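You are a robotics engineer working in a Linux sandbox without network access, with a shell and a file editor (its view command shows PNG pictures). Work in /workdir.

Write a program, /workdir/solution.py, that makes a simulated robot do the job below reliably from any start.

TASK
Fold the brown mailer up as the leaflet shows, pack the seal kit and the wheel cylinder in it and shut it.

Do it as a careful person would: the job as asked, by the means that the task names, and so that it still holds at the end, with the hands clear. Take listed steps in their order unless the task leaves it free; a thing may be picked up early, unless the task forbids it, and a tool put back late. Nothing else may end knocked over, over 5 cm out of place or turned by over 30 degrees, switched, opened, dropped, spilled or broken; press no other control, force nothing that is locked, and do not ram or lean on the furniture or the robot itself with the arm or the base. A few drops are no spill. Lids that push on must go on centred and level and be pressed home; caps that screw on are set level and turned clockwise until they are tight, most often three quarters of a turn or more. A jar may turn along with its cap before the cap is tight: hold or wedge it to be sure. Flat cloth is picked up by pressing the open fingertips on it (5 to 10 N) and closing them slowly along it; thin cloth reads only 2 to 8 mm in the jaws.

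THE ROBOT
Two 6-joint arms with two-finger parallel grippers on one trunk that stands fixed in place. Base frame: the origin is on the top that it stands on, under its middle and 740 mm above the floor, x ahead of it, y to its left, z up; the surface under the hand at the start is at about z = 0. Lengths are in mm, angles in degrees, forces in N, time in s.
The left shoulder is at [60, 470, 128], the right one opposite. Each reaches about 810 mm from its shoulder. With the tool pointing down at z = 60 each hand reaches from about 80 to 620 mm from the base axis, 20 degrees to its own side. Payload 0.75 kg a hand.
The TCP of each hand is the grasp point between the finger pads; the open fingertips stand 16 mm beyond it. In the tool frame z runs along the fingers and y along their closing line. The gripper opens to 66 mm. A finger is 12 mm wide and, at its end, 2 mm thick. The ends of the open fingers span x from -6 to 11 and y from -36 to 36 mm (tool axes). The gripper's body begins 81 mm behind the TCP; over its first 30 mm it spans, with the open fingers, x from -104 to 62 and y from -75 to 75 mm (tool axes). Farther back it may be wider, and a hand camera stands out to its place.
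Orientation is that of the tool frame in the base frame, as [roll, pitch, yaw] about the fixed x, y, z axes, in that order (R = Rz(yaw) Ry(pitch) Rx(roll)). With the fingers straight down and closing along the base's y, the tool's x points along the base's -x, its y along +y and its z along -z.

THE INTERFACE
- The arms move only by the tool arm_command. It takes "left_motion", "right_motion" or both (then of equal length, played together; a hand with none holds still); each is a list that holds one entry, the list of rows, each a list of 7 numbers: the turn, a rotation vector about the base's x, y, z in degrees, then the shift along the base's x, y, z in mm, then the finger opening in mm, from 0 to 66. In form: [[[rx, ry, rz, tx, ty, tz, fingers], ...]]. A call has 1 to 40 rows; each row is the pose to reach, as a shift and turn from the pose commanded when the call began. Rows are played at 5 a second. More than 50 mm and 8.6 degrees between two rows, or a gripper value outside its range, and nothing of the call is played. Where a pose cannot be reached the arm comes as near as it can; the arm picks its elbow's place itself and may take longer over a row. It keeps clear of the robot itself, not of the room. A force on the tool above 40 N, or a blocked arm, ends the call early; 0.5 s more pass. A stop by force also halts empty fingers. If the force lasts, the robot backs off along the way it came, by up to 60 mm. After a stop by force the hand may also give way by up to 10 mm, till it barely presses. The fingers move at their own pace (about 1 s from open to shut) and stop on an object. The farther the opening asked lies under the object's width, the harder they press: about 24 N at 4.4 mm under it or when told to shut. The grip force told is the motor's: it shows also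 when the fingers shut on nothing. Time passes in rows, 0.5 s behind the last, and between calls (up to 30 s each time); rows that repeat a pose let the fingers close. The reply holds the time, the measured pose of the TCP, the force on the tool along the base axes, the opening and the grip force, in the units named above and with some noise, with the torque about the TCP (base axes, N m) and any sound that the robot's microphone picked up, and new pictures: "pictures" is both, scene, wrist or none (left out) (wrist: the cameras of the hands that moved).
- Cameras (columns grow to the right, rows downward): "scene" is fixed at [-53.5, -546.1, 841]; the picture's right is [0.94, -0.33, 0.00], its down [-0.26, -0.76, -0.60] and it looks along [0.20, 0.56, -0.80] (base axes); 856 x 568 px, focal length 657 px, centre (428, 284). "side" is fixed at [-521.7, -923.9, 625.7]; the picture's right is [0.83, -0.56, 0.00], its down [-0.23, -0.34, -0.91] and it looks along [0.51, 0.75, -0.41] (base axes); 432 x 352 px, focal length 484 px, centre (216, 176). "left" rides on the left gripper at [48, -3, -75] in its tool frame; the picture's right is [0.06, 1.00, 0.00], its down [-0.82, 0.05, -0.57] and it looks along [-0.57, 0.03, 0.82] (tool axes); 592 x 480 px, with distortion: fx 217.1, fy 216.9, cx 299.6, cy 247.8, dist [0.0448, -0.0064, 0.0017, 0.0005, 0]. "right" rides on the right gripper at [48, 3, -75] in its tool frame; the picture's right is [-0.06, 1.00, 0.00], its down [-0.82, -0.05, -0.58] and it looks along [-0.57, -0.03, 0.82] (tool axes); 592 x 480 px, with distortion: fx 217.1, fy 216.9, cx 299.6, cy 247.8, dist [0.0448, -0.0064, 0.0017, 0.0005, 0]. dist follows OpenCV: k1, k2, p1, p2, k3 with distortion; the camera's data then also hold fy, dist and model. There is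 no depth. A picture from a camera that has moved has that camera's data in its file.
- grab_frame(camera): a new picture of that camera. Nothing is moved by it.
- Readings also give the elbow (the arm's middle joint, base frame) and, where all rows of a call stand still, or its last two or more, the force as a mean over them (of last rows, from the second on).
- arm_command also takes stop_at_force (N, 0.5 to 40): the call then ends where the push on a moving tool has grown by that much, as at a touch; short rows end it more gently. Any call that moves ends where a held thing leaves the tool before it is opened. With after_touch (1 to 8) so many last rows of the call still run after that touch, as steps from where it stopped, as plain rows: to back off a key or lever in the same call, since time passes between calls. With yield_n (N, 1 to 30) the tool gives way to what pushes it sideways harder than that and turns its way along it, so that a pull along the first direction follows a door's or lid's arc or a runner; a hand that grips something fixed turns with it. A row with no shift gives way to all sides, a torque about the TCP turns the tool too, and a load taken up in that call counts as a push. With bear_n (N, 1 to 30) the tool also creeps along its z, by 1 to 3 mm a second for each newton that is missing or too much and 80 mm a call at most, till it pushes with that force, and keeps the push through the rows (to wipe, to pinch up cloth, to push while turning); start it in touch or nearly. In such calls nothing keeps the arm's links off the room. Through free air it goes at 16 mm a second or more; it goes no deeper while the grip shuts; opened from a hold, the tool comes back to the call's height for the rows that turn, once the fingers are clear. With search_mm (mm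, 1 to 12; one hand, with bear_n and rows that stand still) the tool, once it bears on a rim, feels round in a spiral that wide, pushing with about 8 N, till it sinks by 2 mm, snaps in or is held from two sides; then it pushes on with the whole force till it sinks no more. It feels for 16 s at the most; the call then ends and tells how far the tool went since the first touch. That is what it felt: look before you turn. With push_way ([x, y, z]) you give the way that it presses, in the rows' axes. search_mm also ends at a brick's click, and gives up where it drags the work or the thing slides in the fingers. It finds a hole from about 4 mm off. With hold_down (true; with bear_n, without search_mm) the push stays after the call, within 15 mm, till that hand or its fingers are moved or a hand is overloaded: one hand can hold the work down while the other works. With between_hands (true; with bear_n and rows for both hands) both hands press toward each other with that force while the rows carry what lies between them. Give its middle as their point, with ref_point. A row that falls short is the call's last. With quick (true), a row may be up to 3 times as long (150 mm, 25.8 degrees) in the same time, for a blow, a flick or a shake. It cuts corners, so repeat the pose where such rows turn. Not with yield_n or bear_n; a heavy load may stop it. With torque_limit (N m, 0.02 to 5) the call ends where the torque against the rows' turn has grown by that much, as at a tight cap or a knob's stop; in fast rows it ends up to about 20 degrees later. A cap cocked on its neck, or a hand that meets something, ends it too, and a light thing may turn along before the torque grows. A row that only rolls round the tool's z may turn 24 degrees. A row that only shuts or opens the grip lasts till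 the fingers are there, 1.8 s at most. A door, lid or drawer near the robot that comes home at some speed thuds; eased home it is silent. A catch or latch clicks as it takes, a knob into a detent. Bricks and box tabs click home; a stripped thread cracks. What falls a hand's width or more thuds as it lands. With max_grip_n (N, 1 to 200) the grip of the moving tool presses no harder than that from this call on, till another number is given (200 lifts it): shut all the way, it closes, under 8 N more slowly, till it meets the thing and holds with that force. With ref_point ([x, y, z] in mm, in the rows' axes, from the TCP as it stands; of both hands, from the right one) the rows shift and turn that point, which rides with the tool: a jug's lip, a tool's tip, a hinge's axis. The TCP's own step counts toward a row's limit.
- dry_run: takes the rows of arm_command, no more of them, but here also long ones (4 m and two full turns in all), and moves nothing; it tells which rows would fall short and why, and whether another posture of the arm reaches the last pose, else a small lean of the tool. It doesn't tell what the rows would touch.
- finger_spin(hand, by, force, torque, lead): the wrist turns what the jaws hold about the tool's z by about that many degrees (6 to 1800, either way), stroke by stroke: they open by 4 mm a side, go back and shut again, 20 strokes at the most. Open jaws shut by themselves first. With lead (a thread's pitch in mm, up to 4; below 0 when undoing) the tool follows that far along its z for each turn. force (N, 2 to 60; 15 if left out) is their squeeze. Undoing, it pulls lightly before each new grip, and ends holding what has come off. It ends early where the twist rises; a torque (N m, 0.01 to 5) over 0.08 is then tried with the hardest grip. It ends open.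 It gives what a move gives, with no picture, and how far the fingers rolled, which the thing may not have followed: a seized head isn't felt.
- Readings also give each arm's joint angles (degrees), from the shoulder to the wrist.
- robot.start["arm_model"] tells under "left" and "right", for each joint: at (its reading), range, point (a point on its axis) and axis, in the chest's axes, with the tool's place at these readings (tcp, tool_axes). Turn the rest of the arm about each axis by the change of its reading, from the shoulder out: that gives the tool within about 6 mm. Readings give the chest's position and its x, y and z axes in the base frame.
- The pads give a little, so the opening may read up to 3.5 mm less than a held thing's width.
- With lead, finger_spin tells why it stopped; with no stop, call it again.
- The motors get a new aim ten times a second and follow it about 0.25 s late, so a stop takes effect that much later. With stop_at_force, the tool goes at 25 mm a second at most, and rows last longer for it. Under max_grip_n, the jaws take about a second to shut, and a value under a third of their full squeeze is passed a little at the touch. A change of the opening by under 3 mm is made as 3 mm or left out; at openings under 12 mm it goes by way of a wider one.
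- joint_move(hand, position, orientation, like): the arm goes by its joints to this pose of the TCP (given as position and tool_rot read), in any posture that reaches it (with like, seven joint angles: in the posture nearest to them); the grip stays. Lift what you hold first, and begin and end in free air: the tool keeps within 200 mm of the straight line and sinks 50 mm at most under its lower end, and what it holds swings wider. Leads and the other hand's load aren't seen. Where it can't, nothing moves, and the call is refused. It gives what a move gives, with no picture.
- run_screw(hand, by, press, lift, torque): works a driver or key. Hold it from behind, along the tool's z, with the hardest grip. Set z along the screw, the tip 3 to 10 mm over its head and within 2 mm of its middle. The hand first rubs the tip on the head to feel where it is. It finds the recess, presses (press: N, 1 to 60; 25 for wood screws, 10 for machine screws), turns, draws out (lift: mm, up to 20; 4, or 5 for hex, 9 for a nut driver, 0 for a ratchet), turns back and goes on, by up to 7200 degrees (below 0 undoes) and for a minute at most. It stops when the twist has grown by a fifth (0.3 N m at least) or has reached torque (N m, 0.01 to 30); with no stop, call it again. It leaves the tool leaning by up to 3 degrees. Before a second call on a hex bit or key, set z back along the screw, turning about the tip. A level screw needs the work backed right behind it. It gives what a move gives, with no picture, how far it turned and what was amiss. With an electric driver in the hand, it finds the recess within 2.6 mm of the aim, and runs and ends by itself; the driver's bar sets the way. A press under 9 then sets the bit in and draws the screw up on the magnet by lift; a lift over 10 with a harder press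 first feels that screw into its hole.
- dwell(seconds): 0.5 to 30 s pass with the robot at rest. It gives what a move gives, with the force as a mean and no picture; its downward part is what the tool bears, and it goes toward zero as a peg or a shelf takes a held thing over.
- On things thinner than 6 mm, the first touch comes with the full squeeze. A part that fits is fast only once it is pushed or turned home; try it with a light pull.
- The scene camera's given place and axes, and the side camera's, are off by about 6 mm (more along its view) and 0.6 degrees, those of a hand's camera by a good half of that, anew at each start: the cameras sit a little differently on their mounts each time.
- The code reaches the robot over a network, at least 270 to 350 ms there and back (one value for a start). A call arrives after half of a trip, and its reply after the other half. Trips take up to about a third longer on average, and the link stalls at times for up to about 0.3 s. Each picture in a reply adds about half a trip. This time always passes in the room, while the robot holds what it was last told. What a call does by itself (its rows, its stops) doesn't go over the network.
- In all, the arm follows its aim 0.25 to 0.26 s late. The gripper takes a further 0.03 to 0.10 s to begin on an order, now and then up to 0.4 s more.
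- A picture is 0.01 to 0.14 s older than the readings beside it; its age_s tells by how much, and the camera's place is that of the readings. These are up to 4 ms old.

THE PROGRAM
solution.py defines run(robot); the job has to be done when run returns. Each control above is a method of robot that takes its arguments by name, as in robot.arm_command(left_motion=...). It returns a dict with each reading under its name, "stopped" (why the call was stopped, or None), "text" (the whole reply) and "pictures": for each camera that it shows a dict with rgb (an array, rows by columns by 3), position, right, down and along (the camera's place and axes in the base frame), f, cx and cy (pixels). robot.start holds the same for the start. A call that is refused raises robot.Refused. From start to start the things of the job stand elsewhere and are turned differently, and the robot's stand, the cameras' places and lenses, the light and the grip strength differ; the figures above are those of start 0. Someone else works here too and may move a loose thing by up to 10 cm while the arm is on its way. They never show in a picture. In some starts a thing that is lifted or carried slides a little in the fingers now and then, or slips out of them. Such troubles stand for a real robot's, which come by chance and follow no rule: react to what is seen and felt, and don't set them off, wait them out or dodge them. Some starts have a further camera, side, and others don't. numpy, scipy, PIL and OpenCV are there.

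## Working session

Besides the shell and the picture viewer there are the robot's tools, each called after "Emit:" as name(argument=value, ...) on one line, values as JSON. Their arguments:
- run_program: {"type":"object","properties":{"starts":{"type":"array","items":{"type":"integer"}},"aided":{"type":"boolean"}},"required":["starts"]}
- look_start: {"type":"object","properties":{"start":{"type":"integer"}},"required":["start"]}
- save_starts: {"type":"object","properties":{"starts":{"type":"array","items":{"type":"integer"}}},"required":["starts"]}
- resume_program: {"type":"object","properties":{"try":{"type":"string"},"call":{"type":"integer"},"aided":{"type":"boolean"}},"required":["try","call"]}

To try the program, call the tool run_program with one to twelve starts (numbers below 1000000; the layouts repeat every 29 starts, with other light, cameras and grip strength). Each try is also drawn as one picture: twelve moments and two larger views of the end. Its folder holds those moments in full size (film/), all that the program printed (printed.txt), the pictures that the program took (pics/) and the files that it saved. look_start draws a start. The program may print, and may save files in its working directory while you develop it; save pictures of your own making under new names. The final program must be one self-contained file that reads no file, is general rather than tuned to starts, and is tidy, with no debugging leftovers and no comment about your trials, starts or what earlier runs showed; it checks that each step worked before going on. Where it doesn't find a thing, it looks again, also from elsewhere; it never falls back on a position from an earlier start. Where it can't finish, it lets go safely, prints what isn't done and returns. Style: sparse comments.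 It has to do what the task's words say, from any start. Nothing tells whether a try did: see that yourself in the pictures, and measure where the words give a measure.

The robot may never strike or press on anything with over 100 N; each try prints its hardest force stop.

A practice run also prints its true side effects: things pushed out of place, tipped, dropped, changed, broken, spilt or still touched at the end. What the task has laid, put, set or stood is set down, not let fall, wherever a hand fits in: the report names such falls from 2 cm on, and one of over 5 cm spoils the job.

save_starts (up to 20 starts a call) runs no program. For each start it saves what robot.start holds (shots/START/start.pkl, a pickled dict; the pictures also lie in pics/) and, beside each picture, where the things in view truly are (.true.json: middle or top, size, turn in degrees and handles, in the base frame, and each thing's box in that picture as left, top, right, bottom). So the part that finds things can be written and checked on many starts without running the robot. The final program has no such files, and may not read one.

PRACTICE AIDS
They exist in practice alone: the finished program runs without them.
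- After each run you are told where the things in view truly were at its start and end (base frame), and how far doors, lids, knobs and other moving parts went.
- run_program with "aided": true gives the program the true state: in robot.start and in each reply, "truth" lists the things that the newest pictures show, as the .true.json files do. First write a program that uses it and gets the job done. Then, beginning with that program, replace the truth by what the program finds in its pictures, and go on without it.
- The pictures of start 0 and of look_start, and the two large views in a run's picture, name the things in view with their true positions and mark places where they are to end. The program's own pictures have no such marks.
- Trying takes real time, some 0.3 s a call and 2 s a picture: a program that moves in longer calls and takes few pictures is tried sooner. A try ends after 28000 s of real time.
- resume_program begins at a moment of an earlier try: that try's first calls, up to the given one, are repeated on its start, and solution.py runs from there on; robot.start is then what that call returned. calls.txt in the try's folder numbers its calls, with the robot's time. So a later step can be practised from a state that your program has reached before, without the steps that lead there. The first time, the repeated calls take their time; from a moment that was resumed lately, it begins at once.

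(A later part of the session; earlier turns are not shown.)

```bash
cd /workdir; cat dev/goods.py dev/dbg.py; cat /tmp/si.py /tmp/drop.py; cat g.sh
```

```text
KIT, CYLINDER = 'seal kit', 'wheel cylinder'
OUTLINE = {KIT: (73, 47, 8), CYLINDER: (76, 28, 13)}
def plan(v, centre, yaw, half):
    """Blue light and brownness of a picture as seen from above, on the level of centre and turned by yaw, a pixel to the mm."""
    R = Rz(yaw); H = v.M.T @ np.c_[R[:, :2], centre - R @ A(half, half, 0) - v.p]
    flat = cv2.GaussianBlur(cv2.warpPerspective(v.img, H, (2 * half + 1,) * 2, flags=cv2.INTER_LINEAR | cv2.WARP_INVERSE_MAP, borderValue=(np.nan,) * 3), (5, 5), 0)
    return flat[..., 0] - flat[..., 1] / 5, flat[..., 1]
def locate(v, name, near, reach):
    """Looks for patches of the thing's size that are less brown than the wood round them. near is on the level that it lies on. Returns places and yaws, the likeliest first."""
    length, width, height = OUTLINE[name]; half = int(reach + 50); blue, brown = plan(v, near + height * UP, 0, half); seen = np.isfinite(brown); found = []
    if seen.sum() < 3000: return []
    unseen = cv2.dilate(np.uint8(~seen), np.ones((7, 7)))
    for cut in np.percentile(brown[seen], 70) - A(.2, .35, .5, .65):
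        cool = cv2.morphologyEx(np.uint8(brown < cut), cv2.MORPH_OPEN, cv2.getStructuringElement(cv2.MORPH_ELLIPSE, (13, 13)))
        for c in cv2.findContours(cool, cv2.RETR_EXTERNAL, cv2.CHAIN_APPROX_NONE)[0]:
            M = cv2.moments(c)
            if not .6 < M['m00'] / length / width < 1.6: continue
            patch = cv2.fillPoly(cool * 0, [c], 1); ring = (cv2.dilate(patch, np.ones((21, 21))) > patch) & seen; shine = np.nanpercentile(blue[patch > 0], 20) - np.median(blue[ring])
            if (shine > 0) != (name == KIT): continue
            yaw = np.degrees(np.arctan2(2 * M['mu11'], M['mu20'] - M['mu02'])) / 2; size = np.ptp(c[:, 0] @ Rz(yaw)[:2, :2], axis=0) + 1
            misfit = np.hypot(*(size - (length, width)) / (12, 7)) + 5 * max(0, .8 - M['m00'] / size.prod()) + 5 * unseen[c[:, 0, 1], c[:, 0, 0]].mean()
            found.append((misfit, near + A(M['m10'], M['m01'], 0) / M['m00'] - A(half, half, 0), yaw))
    return [place for misfit, *place in sorted(found, key=lambda k: k[0]) if misfit < 2]
def slide(v, name, centre, yaw):
    """How far along its length a held thing lies from centre, which is under its middle. It has to hang over card."""
    length, height = {KIT: (72, 16), CYLINDER: (86, 14)}[name]; brown = plan(v, centre + height * UP, yaw, 80)[1][78:83].mean(0); shifts = np.arange(-24, 25)
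    rise = lambda x: np.clip(np.nan_to_num(brown[x + 1:x + 6].mean() - brown[x - 5:x].mean()), -.4, .4)
    score = np.array([rise(80 + d + length // 2) - rise(80 + d - length // 2) for d in shifts]) - .004 * np.abs(shifts)
    return shifts[score.argmax()] if score.max() > .3 else 0
import pickle, os, json
LOG = open('log.txt', 'w')
np.set_printoptions(precision=1, suppress=True, linewidth=200)
def log(*a): print(*a, file=LOG, flush=True)
MOCK = os.getcwd().startswith('/tmp/mock')
WATCH, ALL = False, ('scene', 'left', 'right')
TRUTH, KEEP, N, STEP = {}, {}, [0], ['']
NAMES = {'front wall': 'front', 'back wall': 'back', 'lid': 'lid', 'tuck flap': 'tuck'}
for _s, _n in (('left', 'L'), ('right', 'R')):
    NAMES.update({_s + k: v + _n for k, v in ((' front ear', 'fear'), (' back ear', 'bear'), (' lid wing', 'wing'), (' outer wall', 'outer'), (' wall top', 'top'), (' inner wall', 'inner'))})
KNOWN = tuple(h + k + ':' for h in ('left_', 'right_') for k in ('position', 'tool_rot', 'force', 'torque', 'gripper_width', 'gripper_force', 'joint angles', 'elbow')) + ('time_s', 'chest', 'taken', 'stops so', 'left_mean', 'right_mean', 'left joints allow', 'right joints allow', 'left_still', 'right_still')
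def take(r):
    for x in r.get('truth') or []:
        k = x['name'].replace('brown mailer ', ''); TRUTH[NAMES.get(k, k)] = x
_call = Bot.call
def _logged(s, name, **a):
    N[0] += 1; r = _call(s, name, **a); take(r)
    if name == 'grab_frame' and STEP[0] == 'start' and not MOCK: pickle.dump((r, s.last), open('%03d_tour_%s.pkl' % (N[0], a['camera']), 'wb'))
    if name == 'grab_frame' and KEEP and not MOCK: pickle.dump((r, dict(s.last, step=STEP[0], **KEEP)), open('%03d_%s_%s.pkl' % (N[0], KEEP['tag'], a['camera']), 'wb'))
    for l in r.get('text', '').split('\n'):
        if l and not l.startswith(KNOWN) and name != 'grab_frame' and not MOCK: log(N[0], '>>', l.replace('; the commanded pose is now the measured one', '').replace('(the readings are from after the stop)', '')[:230])
    return r
Bot.call = _logged
def show(b, tag, *hs, off=TIP):
    m = b.box
    for h in hs or (b.L, b.R):
        log(N[0], tag, h.name[0], 'tip', m.local(h.tip(off)), 'err', (h.tip(off) - h.aimed(off)[0]) @ Rz(m.yaw), 'F', (h.get('force') @ Rz(m.yaw)).round(), 'w', h.width())
def snap(b, tag, cams, **info):
    TRUTH.clear()
    for c in cams:
        r = b.call('grab_frame', camera=c)
        pickle.dump((r, dict(b.last, step=STEP[0], box=copy.deepcopy(vars(b.box)), holds=[h.name for h in b.holds], **info)), open('%03d_%s_%s.pkl' % (N[0], tag, c), 'wb'))
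    t = TRUTH.get('brown mailer')
    log(N[0], tag, 't', b.last['time_s'], t and (t['centre'], t['yaw'] + 90, t['tilt']), ' '.join('%s=%.0f' % (k, TRUTH[k]['now']) for k in PANELS if abs(TRUTH.get(k, {}).get('now', 0)) >= 1.5))
def peek(b, tag, *cams, **expect):
    if MOCK: b.r.expect(b, STEP[0] + ':' + tag, expect)
    elif WATCH or tag in ALWAYS: snap(b, tag, cams or ('scene',))
def pin(b, place):
    t = TRUTH.get('brown mailer'); log('  free place', place.x, t and (t['centre'], t['yaw'] + 90))
    if t and PIN: place.mean = A(*t['centre'][:2], place.x[2] + (t['yaw'] + 90 - place.x[2] + 180) % 360 - 180); place.doubt = A(.3, .3, .3)
_look, _sight, _slide, _take_view = look, sight, slide, take_view
def look(b, doubt=12, place=None, was=None, others=(), **expect):
    m = b.box
    if MOCK: return b.r.expect(b, STEP[0] + ':look', dict(expect, **({} if place is None else dict(pose=place))))
    TRUTH.clear(); KEEP.update(tag='look', box=copy.deepcopy(vars(m)), holds=[h.name for h in b.holds], seated=set(b.seated), args=dict(doubt=doubt, place=place, was=was, others=others, **expect))
    try: _look(b, doubt, place, was, others, **expect)
    finally:
        KEEP.clear(); t = TRUTH.get('brown mailer'); now = {k: TRUTH[k]['now'] for k in PANELS if 'now' in TRUTH.get(k, {})} if t else m.angle
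        log(N[0], 'look', 't', b.last['time_s'], (t['centre'], t['yaw'] + 90, t['tilt']) if t else ([*map(float, m.p.round())], round(m.yaw), 0), ' '.join('%s=%.0f' % x for x in now.items() if abs(x[1]) >= 1.5))
        if t:
            e = A(*((m.p - t['centre']) @ Rz(m.yaw))[:2], (m.yaw - t['yaw'] - 90 + 180) % 360 - 180)
            bad = ['%s=%.0f/%.0f' % (k, m.angle[k], a) for k, a in now.items() if abs(m.angle[k] - a) > (3.5 if k in ('front', 'back') else 14 if k[:3] in ('top', 'inn') else 7)]
            log('  WRONG' if bad or np.abs(e).max() > 3.5 else '  fine', e, *bad)
def true_place(b, name):
    t = TRUTH.get(name) or {t['name']: t for t in b.r.start.get('truth') or []}.get(name)
    return t and [A(*t['centre'][:2], BOARD if t['centre'][2] > 18 else 3) + Rz(t['yaw']) @ A(0, 6.5 * (name != KIT), 0), t['yaw']]
def sight(b, name, near, reach):
    if MOCK: peek(b, 'sight'); return [true_place(b, name)]
    KEEP.update(tag='sight', name=name, near=near, reach=reach); r = _sight(b, name, near, reach); KEEP.clear(); t = true_place(b, name)
    if r and t: log('  sight error', (r[0][0] - t[0]) @ Rz(t[1]), round((r[0][1] - t[1] + 90) % 180 - 90))
    return r
if MOCK: Hand.learn = lambda s: None; take_view = lambda *a: None; slide = lambda *a: 0; laden = lambda *a: True
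if MOCK: sink = lambda b, h, z: (b.go({h: [(A(*h.aimed()[0][:2], 6 if in_tray(b.box, h.tip()) else 14),)]}), peek(b, 'sunk'))
def placed(b, name):
    peek(b, 'goods', 'right', 'scene'); log('  PLACED', name, TRUTH.get(name) and (b.box.local(A(*TRUTH[name]['centre'])), TRUTH[name]['yaw'], TRUTH[name]['tilt']))
def mock_start(b):
    b.rigs = {}
    for poses in TOUR: b.go({h: h.swing(A(*k[:3]), aim(*k[3:]), 66) for h, k in zip(b.hands, poses)}, speed=42, turn=7.8); peek(b, 'tour')
ALWAYS, PIN, STOP = ('blocked', 'goods', 'lifted'), False, None
def run(robot):
    """Runs the steps; /workdir/resume.pkl (if there) is the state saved after one of them."""
    old = pickle.load(open('/workdir/resume.pkl', 'rb')) if os.path.exists('/workdir/resume.pkl') else None
    if old: robot.start.setdefault('arm_model', old['arm_model'])
    b = Bot(robot); model = robot.start['arm_model']; take(robot.start); todo = [(f.__name__ + e, f, e, g) for f, e, g in STEPS]; names = [k[0] for k in todo]
    if STOP: todo = todo[:names.index(STOP) + 1]
    if MOCK: robot.bot = b; todo[0] = ('start', mock_start, '', {})
    if old:
        b.rigs = {k: Guess(x, 1e-3) for k, x in old['rigs'].items()}
        for h in b.hands: vars(h).update(old[h.name]); h.real = h.kin.warped(b.rigs[h.name].x)
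        vars(b.box).update(old['box']); vars(b).update(old['bot']); N[0] = old['n']; b.holds = {h: old['holds'][h.name] for h in b.hands if h.name in old['holds']}
        todo = todo[names.index(old['step']) + 1:]
        if MOCK: robot.place(old)
    for name, *step in todo:
        log('==', name); STEP[0] = name
        try: perform(b, *step)
        except Failed as e: log('FAILED', name); print('FAILED', name); MOCK or snap(b, 'failed', ('scene', 'left', 'right')); break
        st = dict(step=name, n=N[0], arm_model=model, box=vars(b.box), last={k: v for k, v in b.last.items() if k != 'pictures'}, holds={h.name: k for h, k in b.holds.items()},
                  bot={k: v for k, v in vars(b).items() if k not in ('r', 'last', 'box', 'L', 'R', 'rigs', 'hands', 'holds')}, rigs={k: g.x for k, g in b.rigs.items()})
        for h in b.hands: st[h.name] = {k: v for k, v in vars(h).items() if k not in ('bot', 'kin', 'real')}
        pickle.dump(st, open('state_%s.pkl' % name, 'wb'))
    withdraw(b); peek(b, 'end')
import os,sys,pickle,glob
os.makedirs('/tmp/mockx',exist_ok=True);os.chdir('/tmp/x' if os.path.isdir('/tmp/x') else (os.makedirs('/tmp/x') or '/tmp/x'))
exec(open('/workdir/solution.py').read())
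st=pickle.load(open('/workdir/runs/091_start72/state_leave.pkl','rb'))
class Rb:
    def __init__(s,r,last): s.r=r;s.start=dict(last,arm_model=st['arm_model'])
    def grab_frame(s,camera): return s.r
def view(f):
    r,last=pickle.load(open(f,'rb'));b=Bot(Rb(r,last));b.rigs={k:Guess(x,1e-3) for k,x in st['rigs'].items()}
    for h in b.hands: h.real=h.kin.warped(b.rigs[h.name].x)
    vars(b.box).update(st['box']);return b,take_view(b,'right',SLACK['right']),last
if __name__=='__main__':
    ims=[]
    for f in sys.argv[1:]:
        b,v,last=view('/workdir/'+f);print(locate(v,last['name'],last['near'],last['reach']))
        blue,brown=plan(v,last['near']+8*UP,0,140);g=lambda x,lo,hi:cv2.resize(np.uint8(np.clip((np.nan_to_num(x)-lo)/(hi-lo),0,1)*255),(480,480))[...,None].repeat(3,2)
        ims.append(np.hstack([v.rgb[::-1,::-1],g(brown,-1.5,2.5),g(blue,3,5.5)]));print(np.nanpercentile(brown,[1,5,30,70,95]))
    cv2.imwrite('/tmp/v.png',np.vstack(ims)[...,::-1])
_stow = stow
def stow(b, name, low):
    m, h, k = b.box, b.R, GOODS[name]
    if not DROPS[name]: return _stow(b, name, low)
    t = DROPS[name].pop(0); p, Q = m.at(k['along'], k['v'], 3 + low + 85), grasp(name, m.yaw, k['lean']); p0, Q0 = h.aimed(); p0[2] = 140; p1 = p + m.way(-10, -60, 30)
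    if t > 0 and not in_tray(m, h.tip()): travel(b, h, (p0, Q0), (p0 + (p1 - p0) * min(t, 1), rotv(logr(Q @ Q0.T) * min(t, 1)) @ Q0), grip=0)
    if t > 1: travel(b, h, (p1 + (p - p1) * (t - 1), Q))
    log('  DROP', name, t, h.tip()); b.go({h: [(None, None, 66)]}, hold=6); b.go({h: [(None, None, 0)]}, hold=6); snap(b, 'dropped', ('scene', 'right')); log('  FELL', TRUTH.get(name))
    return _stow(b, name, low)
STOP = 'pack'
#!/bin/bash
# g.sh: short log of the newest run
cd /workdir; d=$(ls -d runs/* | tail -1); echo $d; cat $d/printed.txt; grep -vE 'seen|fine|sight error| look t|lifted t|goods t|dropped t' $d/log.txt | sed -E "s/'box': \[[^]]*\]//; s/np.float64//g; s/([0-9]\.[0-9])[0-9]{4,}/\1/g; s/'size': [^]]*\], //" | cut -c1-190
```

```bash
cd /workdir; sed -n 1,240p dev/job.py
```

```text
TOUR = [((285, 280, 210, 35, 0, -35), (295, 10, 190, 70, 5, -65)), ((195, 215, 135, 180, 55, -150), (135, -50, 100, 115, 15, -85)),
        ((235, 190, 140, -80, 55, 135), (155, -95, 110, 160, 45, -110)), ((105, 270, 150, -60, 55, -140), (215, -35, 110, 40, 35, 155)),
        ((140, 255, 105, 5, 45, 180), (315, 45, 185, 125, 40, 25)), ((245, 290, 130, -135, 35, -10), (215, -95, 160, 75, 45, -10))]
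def start(b):
    """Finds the blank, and from pictures of it the errors of the arms and of the cameras."""
    def overview():
        v = take_view(b, 'scene', (.1, .01)); return v if find_flat(v, A(150, 150, 0), (200, 180)) else None
    for _ in range(3):
        b.rigs = {k: Guess(np.zeros(18), SCENE_DOUBT if k == 'scene' else ARM_DOUBT) for k in ('left', 'right', 'scene')}
        first = overview(); views = [first] if first else []; place = Guess(first.place.x if first else (150, 150, 0), (60, 60, 30))
        for poses in TOUR:
            b.go({h: h.swing(A(*k[:3]), aim(*k[3:]), 66) for h, k in zip(b.hands, poses)}, speed=42, turn=7.8)
            for h in b.hands:
                h.learn(); v = take_view(b, h.name, (.35, .1))
                if find_flat(v, place.x, (40, 12) if views else (200, 180)):
                    if not views: place = Guess(v.place.x, (60, 60, 30))
                    views.append(v); flat = calibrate(views, place); h.real = h.kin.warped(b.rigs[h.name].x)
                else: log('  tour miss', h.name, support([v]))
        last = first and overview()
        if last and np.abs(last.place.x - place.x).max() > 4 or min(sum(v.hand is h for v in views) for h in b.hands) < 4: log('  again'); continue
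        pin(b, place)
        refine(views, flat, (3, 3)); good, seen = support(views)
        if good > .85 * seen: break
    else: raise Failed
    for h in b.hands: h.real = h.kin.warped(b.rigs[h.name].x)
    log('  cal', place.x, good, seen, *(b.rigs[k].x for k in b.rigs), np.sqrt(np.mean([v.own.x ** 2 for v in views], 0)) * 10)
    b.rigs = {k: Guess(g.x, 1e-3) for k, g in b.rigs.items()}; b.box.p, b.box.yaw = A(*place.x[:2], 0), place.x[2]
DEPTH = cv2.distanceTransform(np.uint8(PANEL_MAP >= 0), cv2.DIST_L2, 5)
def depth(P):
    """How far points lie from the flat blank's edges, slits and slots, in which a fingertip would wedge."""
    u, v = np.clip(P[..., :2] + CHART, 0, 499).astype(int).T; slot = np.hypot(np.maximum(np.abs(P[..., 0]) - 12, 0), np.abs(P[..., 1]) - 83)
    return np.minimum(DEPTH[v, u].T, slot)
def drag(b, x, y, goal, hands, tol):
    """Moves the flat blank with hands that press on it already. It takes two to turn it. It draws back early and goes forward late."""
    m = b.box
    for _ in range(4):
        yaw = goal if len(hands) > 1 else m.yaw
        if abs(yaw - m.yaw) < tol * .42 and np.linalg.norm(A(x, y, 0) - m.p) < tol or min(depth(m.local(h.tip())) for h in hands) < 11: break
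        spot = {h: (m.local(h.tip()), h.aimed()[0] - h.tip()) for h in hands}
        turn, step = (yaw - m.yaw) * 1.12, (A(x, y, 0) - m.p) * 1.05; n = int(max(abs(turn) / 3, np.linalg.norm(step) / 10)) + 1
        pace = lambda t: A(t if turn < 8 else t * t if step[0] > 0 else 1 - (1 - t) ** 3, t, t)
        def at(p, lead, t):
            shift = step * pace(t) + Rz(m.yaw + turn * t) @ p - m.way(*p)
            return m.at(*p) + shift + lead * (1 - t, 1 - t, 1) + unit(shift) * 7 * t,
        before = A(*m.p[:2], m.yaw); b.go({h: [at(*spot[h], k / n) for k in range(1, n + 1)] for h in hands}, bear_n=8, **DOWNWARD); show(b, 'moved', *hands)
        look(b, place=A(x, y, yaw), was=before)
SPOTS = np.array([p for p in grid(range(-100, 260, 10), range(-210, 211, 10), (3,)) if depth(p) > 16])
def plan_drag(b, goal):
    """The longest stage toward a pose for which both hands find spots to press on, far enough apart. Returns its end and the spots."""
    m, L, R = b.box, b.L, b.R; turn = goal[2] - m.yaw
    for part in [f for f in (1, .85, .7, .5, .35, .2) if abs(turn) * f < 52] + [0]:
        yaw = m.yaw + turn * part; end = A(min(goal[0], 372 - 280 * np.cos(np.radians(max(abs(yaw) - 16, 0)))), goal[1], 0)
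        P = np.array([SPOTS @ Rz(m.yaw).T + m.p, SPOTS @ Rz(yaw).T + end]); x, y = P[..., 0], P[..., 1]; slip = (P[1] - P[0]) @ Rz((m.yaw + yaw) / 2)
        safe = np.minimum(depth(SPOTS + .17 * slip), depth(SPOTS + .35 * slip)) > 13; far = np.linalg.norm(P[..., :2] - L.kin.point[0][:2], axis=2).min(0)
        left = safe & (far > 215) & ((x > 70) & (x < 280) & (np.hypot(x, y) > 170)).all(0); right = safe & ((x > 135) & (x < 285) & (np.abs(y - 50) < 75)).all(0)
        if not part: return A(*end[:2], yaw), {L: SPOTS[(999 * left - np.linalg.norm(SPOTS, axis=1)).argmax()]}
        gap = np.where(left[:, None] & right, (y[:, :, None] - y[:, None]).min(0), 0)
        i, j = np.unravel_index((gap + (gap > 165) * (200 + 1.3 * np.minimum(far, 275)[:, None])).argmax(), gap.shape)
        if gap[i, j] > 165: return A(*end[:2], yaw), {L: SPOTS[i], R: SPOTS[j]}
def turn1(b):
    """Slides the flat blank to where the left hand can get at its flaps."""
    m = b.box; stance = {b.L: aim(-10, 0, 0), b.R: aim(108, 30, 0)}; goal = A(*STATIONS['back']); b.station = 'back'
    for k in range(10):
        turn = (goal[2] - m.yaw + 180) % 360 - 180; m.yaw = goal[2] - turn
        if abs(turn) < 4 + k / 3 and np.linalg.norm(m.p[:2] - goal[:2]) < 10 + k: return
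        end, spots = plan_drag(b, goal); goals = lambda: {h: (m.at(*p), stance[h]) for h, p in spots.items()}; log('  stage', end, *spots.values())
        b.go({h: h.swing(p + 90 * UP, Q, 0) for h, (p, Q) in goals().items()}); before = m.p; look(b)
        if np.linalg.norm(m.p - before) > 15: continue
        try: hold(b, goals(), 6, 'drag'); drag(b, *end, list(spots), 6 if abs(end[2] - goal[2]) < 1 else 14); let_go(b, spots, 70); look(b)
        except Blocked:
            for h in spots: back_out(b, h)
            look(b, place=end, was=A(*m.p[:2], m.yaw))
    raise Failed
def flip(b, h, hinge, out, length, Q, to=36):
    """Bends a flat flap up: one fingertip presses on the card by the crease, the jaws draw the other against the flap's edge,
    and the hand turns about the crease. Q gives the hand for each tilt."""
    off = pad(Q(15), 66); other = lambda: h.tip(TIP - (off - TIP) * h.width() / 66); mine = lambda: h.tip(TIP + (off - TIP) * h.width() / 66); tilt = 1.8
    def tell(t): log('   ', t, 'out', b.box.local(mine()), 'in', b.box.local(other()), 'tilt %.1f' % tilt, 'F', (h.get('force') @ Rz(b.box.yaw)).round(), 'w', h.width(), h.get('gripper_force'))
    def feel(gap): touch(b, h, hinge + out * (length + gap), Q(7), off); return mine()[2]
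    gap = 2.5 if give(h) > .45 else 5; table = feel(gap)
    for _ in range(2):
        if table < .7: break
        before, table = table, feel(gap + 4)
        if before < min(2, table + .5): table = feel(gap); break
        gap += 4
    force = float(np.interp(give(h), (.3, .6), (11, 14))); p = h.aimed(off)[0] + 2 * UP; b.go({h: [(p, Q(7)), (p - 2 * out, Q(tilt))]}, off=off, hold=0); b.go({h: [(None,)]}, hold=6, bear_n=force, **DOWNWARD); tell('down'); card = other()[2]
    for _ in range(5):
        miss = mine()[2] - table - max(0, other()[2] - card)
        if -.3 < miss < .4: break
        tilt += (miss - .1) * .7; b.go({h: [(None, Q(tilt))]}, off=2 * TIP - off, hold=2, bear_n=force, **DOWNWARD)
    b.go({h: [(None, None, 45)]}, hold=4, max_grip_n=force * .7); tell('nip')
    p, R = h.true(); pivot = (hinge + 1.5 * UP - p) @ R
    if h.width() > 54.5:
        b.go({h: [(h.aimed(pivot)[0] - 11 * out, Q(tilt - to))]}, off=pivot, turn=4, bear_n=force * .75, hold=0, **DOWNWARD); tell('flip'); peek(b, 'flip', h.name)
    p, R = h.tip(pivot), h.aimed()[1]; rock = lambda a: rotv(out * a) @ R
    b.go({h: [(p + 10 * UP, None, min(66, h.width() + 4)), (p + 17 * UP, rock(14), 66), (p + 22 * UP, rock(-14)), (p + 60 * UP + 14 * out, Q(0))]}, off=pivot, speed=12, hold=0, max_grip_n=200); b.resync(h)
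FLAPS = dict(innerR=(A(-28, -160), 90, 63, 90), front=(A(-51.5, -38), 0, 65.1, -90), tuck=(A(216.1, -22), 180, 58.1, 90), innerL=(A(-10, 160), -90, 63, -90))
def raise_edge(b, h, name):
    """Sees to it that a finger fits under the edge of a flap."""
    m = b.box; at, heading, length, roll = FLAPS[name]; roll = roll if h is b.L else -90
    Q = lambda t: m.aim(heading, t, roll); off = pad(Q(15), 66); out = lambda: -m.way(*Rz(heading)[:, 0]); flat = at - length * Rz(heading)[:2, 0]; raised = lambda: m.on(name, *flat, 0)[2] > 6.5
    if raised(): return
    travel(b, h, (m.at(*flat, 60) + 10 * out(), Q(6)), grip=66, off=off); look(b)
    for k in range(3):
        flip(b, h, m.at(*at, 0), out(), length + 2 * k, Q); look(b, **{name: 13})
        if raised(): return
    raise Blocked
def scoop(b, h, name, flat, heading, roll, skew=0):
    """Gets the lower finger under the raised edge of a flap."""
    raise_edge(b, h, name); m = b.box; R = m.aim(heading + skew, 40, roll); off = pad(R, 66); out = -m.way(*Rz(heading)[:, 0]); edge = m.on(name, *flat, 0); edge[2] = max(edge[2] * .3 + 1.5, edge[2] - 18)
    travel(b, h, (edge + 12 * out + 60 * UP + 20 * out * (edge[2] > 10), R), grip=66, off=off)
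    b.go({h: [(edge + 12 * out + 12 * UP,)]}, off=off, speed=14); b.settle({h: (edge + 10 * out + 5 * UP, R)}, off=off, n=1, tol=0); b.settle({h: (edge + 6 * out, R)}, off=off, n=2); show(b, 'low', h, off=off)
    b.go({h: [(edge - 17 * out,)]}, off=off, speed=6); show(b, 'under', h, off=off)
def flips(b):
    travel(b, b.R, (A(300, -150, 150), aim(90, 20, 0)))
    for name in ('innerR', 'front', 'tuck'): raise_edge(b, b.L, name)
def crease(b, h, name, at, a0, forces):
    """Folds a wall over nearly flat, as its crease springs back by half."""
    m = b.box; follow(b, h, arc(at, a0, 140), tries=0); p0 = h.tip(); way = m.way(-.3 * PANELS[name][2][0], 0, -.95); angles = np.arange(175, 120, -5)
    try:
        for f in forces:
            b.go({h: [(None,)]}, hold=7, bear_n=f, push_way=[*map(float, way)]); got = np.interp(h.tip()[2], [at(a)[0][2] for a in angles], angles)
            peek(b, 'deep%d' % f, 'scene', **{name: 160}); log('    got', got, 'F', h.get('force'), m.local(h.tip()))
            if got >= 159: break
        h.sunk(h.tip() - p0 + way * (f - 8) * give(h))
    except Blocked: pass
    b.go({h: arc(at, 150, 75, 12)})
def hold_outer(b, u):
    m, R = b.box, b.R; Q = m.aim(85 if u < 0 else 97, 45, 0)
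    if b.holding(R, u): return
    let_go(b, [R]); travel(b, R, (m.at(u, -155, 70), Q)); look(b); hold(b, {R: (m.at(u, -141, 3), Q)}, 18, u); look(b)
def chain(a): return dict(back=a, lid=a * .2, tuck=12)
def back_up(b):
    m, L = b.box, b.L; hold_outer(b, -8); scoop(b, L, 'tuck', (274.2, -22), 180, 90); Q = L.aimed()[1]; off = pad(Q, 66); at = lambda a: (m.on('tuck', 254, -22, 0, **chain(a)), Q)
    b.go({L: arc(at, m.angle['back'] + 2, 58, 6)}, off=off, speed=15); peek(b, 'up', 'scene', **chain(58))
    b.go({L: arc(at, 58, 22, 6) + [(at(20)[0] + m.way(45, 0, 0),)]}, off=off, speed=20); look(b, back=27, lid=1, tuck=10)
def back_over(b):
    """Lifts the lid with the finger deep under the tuck flap, so that its tip need not cross a crease, then slides down to the back wall."""
    m, L = b.box, b.L; hold_outer(b, -8); k = dict(m.angle); a0 = max(67, k['back'] - 6); stance = blend(m, 110, 170, (180, 48, 180), (180, 32, 180)); Q = stance(a0)
    at = lambda a: face(m, 'lid', np.interp(a, (95, 135), (129, 124)), -60, stance(a))(0, back=a); along, up = Q @ unit([.33, 0, -1]), Q @ unit([1, 0, .33])
    def lift(t):
        now = dict(back=k['back'] + (a0 - k['back']) * t, lid=k['lid'] + 9 * t); P = np.array([m.on(n, u, -30, 0, **now) for n, u in (('lid', 199 + 4 * t), ('lid', 216), ('tuck', 274))])
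        return P[0] + up * ((P - P[0]) @ up).min() - 9 * Q[:, 0], Q
    if k['back'] < 62:
        p = lift(0)[0] - 9 * up; travel(b, L, (p + 80 * along - 13 * up, Q)); b.go({L: [(p,)]}, speed=15); peek(b, 'under', 'scene')
        b.go({L: [lift(t) for t in np.linspace(0, 1, 7)]}, speed=15); peek(b, 'up', 'scene', back=a0, lid=9)
    else: travel(b, L, (at(a0)[0] + m.way(50, 0, 10), Q))
    b.go({L: [at(a0)]}, speed=12); peek(b, 'down', 'scene', back=66, lid=4, tuck=14)
    crease(b, L, 'back', at, a0, (20, 23, 25, 26)); b.go({L: [(at(75)[0] + m.way(30, 0, 0),)]}); b.resync(L); look(b, back=93, lid=1, bearL=-38, bearR=-38)
def turn2(b):
    m, L, R = b.box, b.L, b.R; let_go(b, [R], 70); travel(b, R, (A(270, -110, 150), aim(90, 30, 0)))
    pose = lambda: (m.on('tuck', 250, 5), rotv(m.way(0, 90 - m.angle['back'] - m.angle['lid'] - m.angle['tuck'], 0)) @ m.aim(-90, 14, 0))
    if L.tip()[2] < 200 and m.local(L.tip())[0] > 50: travel(b, L, (m.at(130, -30, 255), m.aim(-150, 20, 60)))
    elif L.tip()[2] < 200: travel(b, L, (m.at(-70, 40, 265), pose()[1]))
    carry(b, L, pose, 'front', 14); travel(b, L, (m.at(-110, 40, 230), m.aim(-45, 10, -45)), grip=36)
def front_up(b):
    m, L = b.box, b.L; hold_outer(b, 6); scoop(b, L, 'front', (-116.6, -38), 0, -90, skew=-18); Q = L.aimed()[1]; off = pad(Q, 66); at = lambda a: (m.on('front', -100, -38, -5 * min(a / 45, 1), front=a), Q)
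    follow(b, L, arc(at, 5, 92), off, tries=0); peek(b, 'up', 'scene', front=90)
    b.go({L: arc(at, 92, 40) + [(at(40)[0] + m.way(-30, 10, 5),), (at(40)[0] + m.way(-30, 10, 40),)]}, off=off); look(b, front=48)
def front_over(b):
    m, L = b.box, b.L; hold_outer(b, 6); at = lambda a: face(m, 'front', np.interp(a, (95, 135), (-104, -111)), -62, blend(m, 60, 170, (-32, 42, -160), (-26, 30, -160)))(a); a0 = max(m.angle['front'] - 3, 35); p, Q = at(a0)
    travel(b, L, (p + m.way(-22, 15, 50), Q), (p + m.way(-22, 5, 3), Q)); b.go({L: [(p,)]}, speed=12); peek(b, 'ready')
    crease(b, L, 'front', at, a0, (22, 24, 25, 26)); b.go({L: [(at(75)[0] + m.way(-20, 10, 60),)]}); b.resync(L); look(b, front=93, fearL=-38, fearR=-38)
def hold_in(b, s, v, force):
    """Straddles the front wall and presses on the floor with the inner finger."""
    h = s.hold; Q = s.aim(-114, 22, 197) if s.k > 0 else s.aim(-136, 12, 198); p = s.at(-30, v, 3); off = finger(Q, s.way(1, 0, 0), 66)
    if b.holding(h, v): return
    if h in b.holds: b.go({h: [(h.tip() + 25 * UP,)]}, speed=15); b.resync(h)
    else: travel(b, h, (p + s.way(-75, 40, 100), Q), (p + s.way(-8, 0, 74), Q), grip=66, off=off); look(b)
    hold(b, {h: (s.at(-30, v, 3), Q)}, force, v); look(b)
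def hold_ears(b, s): hold_in(b, s, *((14, 20) if s.k > 0 else (47, 20)))
def hold_side(b, s): hold_in(b, s, *((40, 18) if s.k > 0 else (47, 20)))
def hold_left(b):
    m = b.box; let_go(b, [b.R], 70); travel(b, b.R, (A(270, -110, 150), aim(90, 30, 0)))
    carry(b, b.L, lambda: (m.on('front', -92, 15), rotv(m.way(0, -4, 0)) @ m.aim(-90, 25, 180)), 'R', front=86)
def sweep(b, s, name, e, stance, more=()):
    """Sweeps an ear round from the side with the inner face of one finger, low down, so that its wall does not lean."""
    h = s.work; hold_ears(b, s)
    def at(a, r, z, w):
        Q = stance(a); side = finger(Q, s.way(e, 0, 0), w) - TIP
        return s.at(e * (51.5 - r * np.sin(np.radians(a))), -88 - r * np.cos(np.radians(a)), z) - Q @ side, Q, w
    p, Q, _ = at(-68, 45, 17, 60); travel(b, h, (p + s.way(-15 * e, -70, 50), Q), (p + s.way(0, -40, 8), Q), grip=60); b.go({h: [(p,)]}, speed=12); peek(b, 'ready')
    way = [at(*k) for k in ((-50, 26, 17, 60), (-20, 24, 17, 60), (5, 26, 17, 44), (25, 30, 19, 28), (42, 33, 21, 28), (58, 34, 23, 28), (74, 34, 25, 28), (90, 34, 27, 28), *more)]
    follow(b, h, way, tries=1, most=10); peek(b, 'ear', 'scene', **{s.n(name): 145 if more else 90})
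    b.go({h: way[:6:-1] + ([(s.at(-22, -102, 30),), (s.at(-25, -130, 90),)] if more else [(s.at(15 * e, -125, 27),), (s.at(10 * e, -170, 70),)])}, speed=20); look(b, **(s.all(fear=85, front=80 if s.k > 0 else 88) if more else s.all(bear=48)))
def ear_b1(b, s): sweep(b, s, 'bear', 1, lambda a: s.aim(85, 53, 0))
def ear_b2(b, s):
    m, h = b.box, s.work; hold_ears(b, s); lean = 80 if s.k > 0 else 90; m.angle['back'] = lean; R0, R1 = ((34, 40, 155), (41, 45, 155)) if s.k > 0 else [(26, 35, 147)] * 2
    at = s.face('bear', 82.5, -121, blend(s, -35, 145, R0, R1), top=26); a0 = s.angle('bear') - 15; p, Q = at(a0)
    travel(b, h, (p + s.way(-15, -60, 25), Q), (p + s.way(-10, -28, 0), Q)); b.go({h: [(p,)]}, speed=15); peek(b, 'ready')
    follow(b, h, arc(at, a0, 168, 16), tries=1, most=10); peek(b, 'over', 'scene', **s.all(bear=163))
    b.go({h: arc(at, 168, 60, 14) + [(s.at(10, -150, 50),)]}); look(b, **s.all(bear=87, back=lean))
def ear_f(b, s): sweep(b, s, 'fear', -1, blend(s, 90, 150, (78, 50, -8), (91, 48, -8)), [(102, 34, 29, 0), (116, 35, 31, 0), (128, 35, 33, 0), (140, 36, 33, 0), (152, 36, 33, 0), (164, 36, 33, 0), (176, 36, 33, 0)])
def upright(b, s, name):
    """Nudges the front or back wall to just short of upright, where the side wall fits over its ear."""
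    m, h = b.box, s.work; hold_side(b, s); Q = s.aim(88, 30, 0) if name == 'front' else s.aim(80, 50, 0); over = {1: 2 if name == 'front' else 5.5, -1: -3}
    def at(a, way):
        if name == 'front': return s.face('front', -102, -58, Q, inner=way < 0)(a)
        return s.face('lid', 200, -60, Q, inner=way < 0)(m.angle['lid'], back=a)
    for _ in range(4):
        a = m.angle[name]; way = np.sign(88 - a); p = at(a - way * (11 if name == 'front' else 5), way)[0]; via = [(p + s.way(0, -75, 50), Q), (p + s.way(0, -20, 30), Q)]
        if 85.8 < a < (91 if name == 'front' else 90): break
        travel(b, h, *via); b.settle({h: (p, Q)}, n=2); follow(b, h, [at(87.5 + way * over[way], way)], tries=2, most=6, near=1); peek(b, 'nudge', 'scene')
        b.go({h: [(p,)] + via[::-1]}, speed=12); look(b, 5, **{name: 87}); over[way] += np.clip((87.5 - m.angle[name]) * way, -4, 4)
def front_upright(b, s): upright(b, s, 'front')
def back_upright(b, s): upright(b, s, 'back')
def lid_back(b, s):
    """Bends the lid back, out of the hands' way."""
    m, h = b.box, s.work; hold_side(b, s); Q = s.aim(38, 42, 150); k = dict(m.angle); mix = lambda name, to, t: k[s.n(name)] + (to - k[s.n(name)]) * t
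    at = lambda t: (s.on('wing', 188, -100, 7, lid=mix('lid', -42, t), wing=mix('wing', -28, t)), Q)
    travel(b, h, (at(-.25)[0] + s.way(0, -10, 0), Q)); b.go({h: [at(t) for t in np.linspace(0, 1, 5)]}, speed=15); peek(b, 'bent', 'scene', lid=-40, wingR=-25)
    b.go({h: [at(t) for t in (.75, .5, .25, 0)] + [(s.at(0, -130, 150),)]}, speed=15); look(b, **s.all(lid=-14, wing=-3))
def curl(a): return dict(outer=a, top=6 + a * .06, inner=10 + a * .2)
def side_up(b, s):
    h = s.work; b.clicks = 0; hold_side(b, s); scoop(b, h, s.n('inner'), (-6, -223 * s.k), 90 * s.k, -90 * s.k); Q = h.aimed()[1]; off = pad(Q, 66); at = lambda a: (s.on('inner', -6, -200, 0, **curl(a)), Q)
    b.go({h: arc(at, s.angle('outer') + 2, 74, 8)}, off=off, speed=15); peek(b, 'up', 'scene', **s.all(**curl(74)))
    b.go({h: arc(at, 74, 25, 8) + [(at(25)[0] + s.way(0, -45, z),) for z in (0, 90)]}, off=off, speed=20); look(b, **s.all(**curl(36)))
def straddle(s, tilt): return rotv(s.m.way(0, np.interp(tilt, (12, 32), (-15, -5)), 0)) @ s.aim(90, tilt, 90)
def side_over(b, s):
    """Rolls the side flap over the ears with open jaws. The first push is close to the creases, or only one of the two would fold.
    A flap that has sprung half open again is taken up from where it is."""
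    m, h = b.box, s.work; hold_side(b, s); Q = lambda t: straddle(s, t); lead = lambda w: finger(Q(0), s.way(0, 1, 0), w); bent = s.angle('top') + s.angle('inner')
    def at(outer, g, lever, tilt, w):
        top = min(g - 27, 96); return s.on('inner', -10, -160 - lever, 0, outer=outer, top=top, inner=g - top) - Q(tilt) @ (lead(w) - TIP), Q(tilt), w
    way = [(80, 35, 27, 10, 66), (90, 45, 25, 10, 66), (90, 65, 29, 12, 66), (90, 85, 36, 12, 66), (90, 103, 43, 12, 64), (90, 120, 48, 12, 56), (90, 135, 50, 10, 48), (90, 147, 50, 8, 40), (90, 155, 49, 6, 33)]
    if bent < 75:
        e = s.on('inner', -10, -223, 0); top = lambda a: s.on('inner', -10, -223, 0, **curl(a)) + s.way(0, -6, -13)
        travel(b, h, (e + s.way(0, -60, 60), s.aim(90, 12, 0)), (e + s.way(0, -40, 0), Q(8)), (e + s.way(0, -25, -13), Q(8)), grip=66, off=lead(66)); h.learn()
        b.go({h: [(top(a),) for a in np.linspace(s.angle('outer'), 75, 4)]}, off=lead(66), speed=15); look(b, **s.all(**curl(75)))
    elif bent < 165 or s.angle('outer') < 80:
        rear = lambda a, lever, t, w: (s.on('outer', -10, -88 - lever, 0, outer=a) + Q(t) @ (lead(w) - TIP), Q(t), w); a = s.angle('outer'); way = way[5 + (bent > 125):]; p, R, _ = rear(a - 12, 54, 32, 66)
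        travel(b, h, (p + s.way(0, -65, 60), R), (p + s.way(0, -35, 8), R), grip=66); h.learn()
        steer(b, h, [rear(*k) for k in ((a, 54, 32, 66), (a / 2 + 45, 52, 32, 66), (90, 50, 32, 66), (90, 43, 20, 58))])
    else: travel(b, h, (s.at(-10, -85, 110), Q(4)), grip=40); b.settle({h: (s.at(-10, -85, 80), Q(4))}, n=2); b.go({h: [(s.at(-10, -85, 19),)]}, speed=12); way = []
    lag = steer(b, h, [at(*k) for k in way[:-4]]) + steer(b, h, [at(*k) for k in way[-4:]], m.way(1, 0, 0), renew=False)
    b.go({h: [(s.at(-10, -85, 24) + lag * A(1, 1, 0), Q(2), 0)]}, hold=8, renew=False); peek(b, 'pinch', h.name, **s.all(outer=90, top=76, inner=103, fear=90, bear=90)); show(b, 'pinch', h)
    seat(b, s); sprung = [] if s.end in b.seated else [s.all(outer=53, top=56, inner=45), s.all(outer=50, top=45, inner=72)]
    if sprung: travel(b, h, (s.at(-10, -110, 165), Q(4)), (s.at(-10, -230, 130), s.aim(90, 45, 0)), grip=66)
    look(b, others=sprung, **s.all(outer=90, top=76, inner=103, fear=90, bear=90))
def seat(b, s):
```

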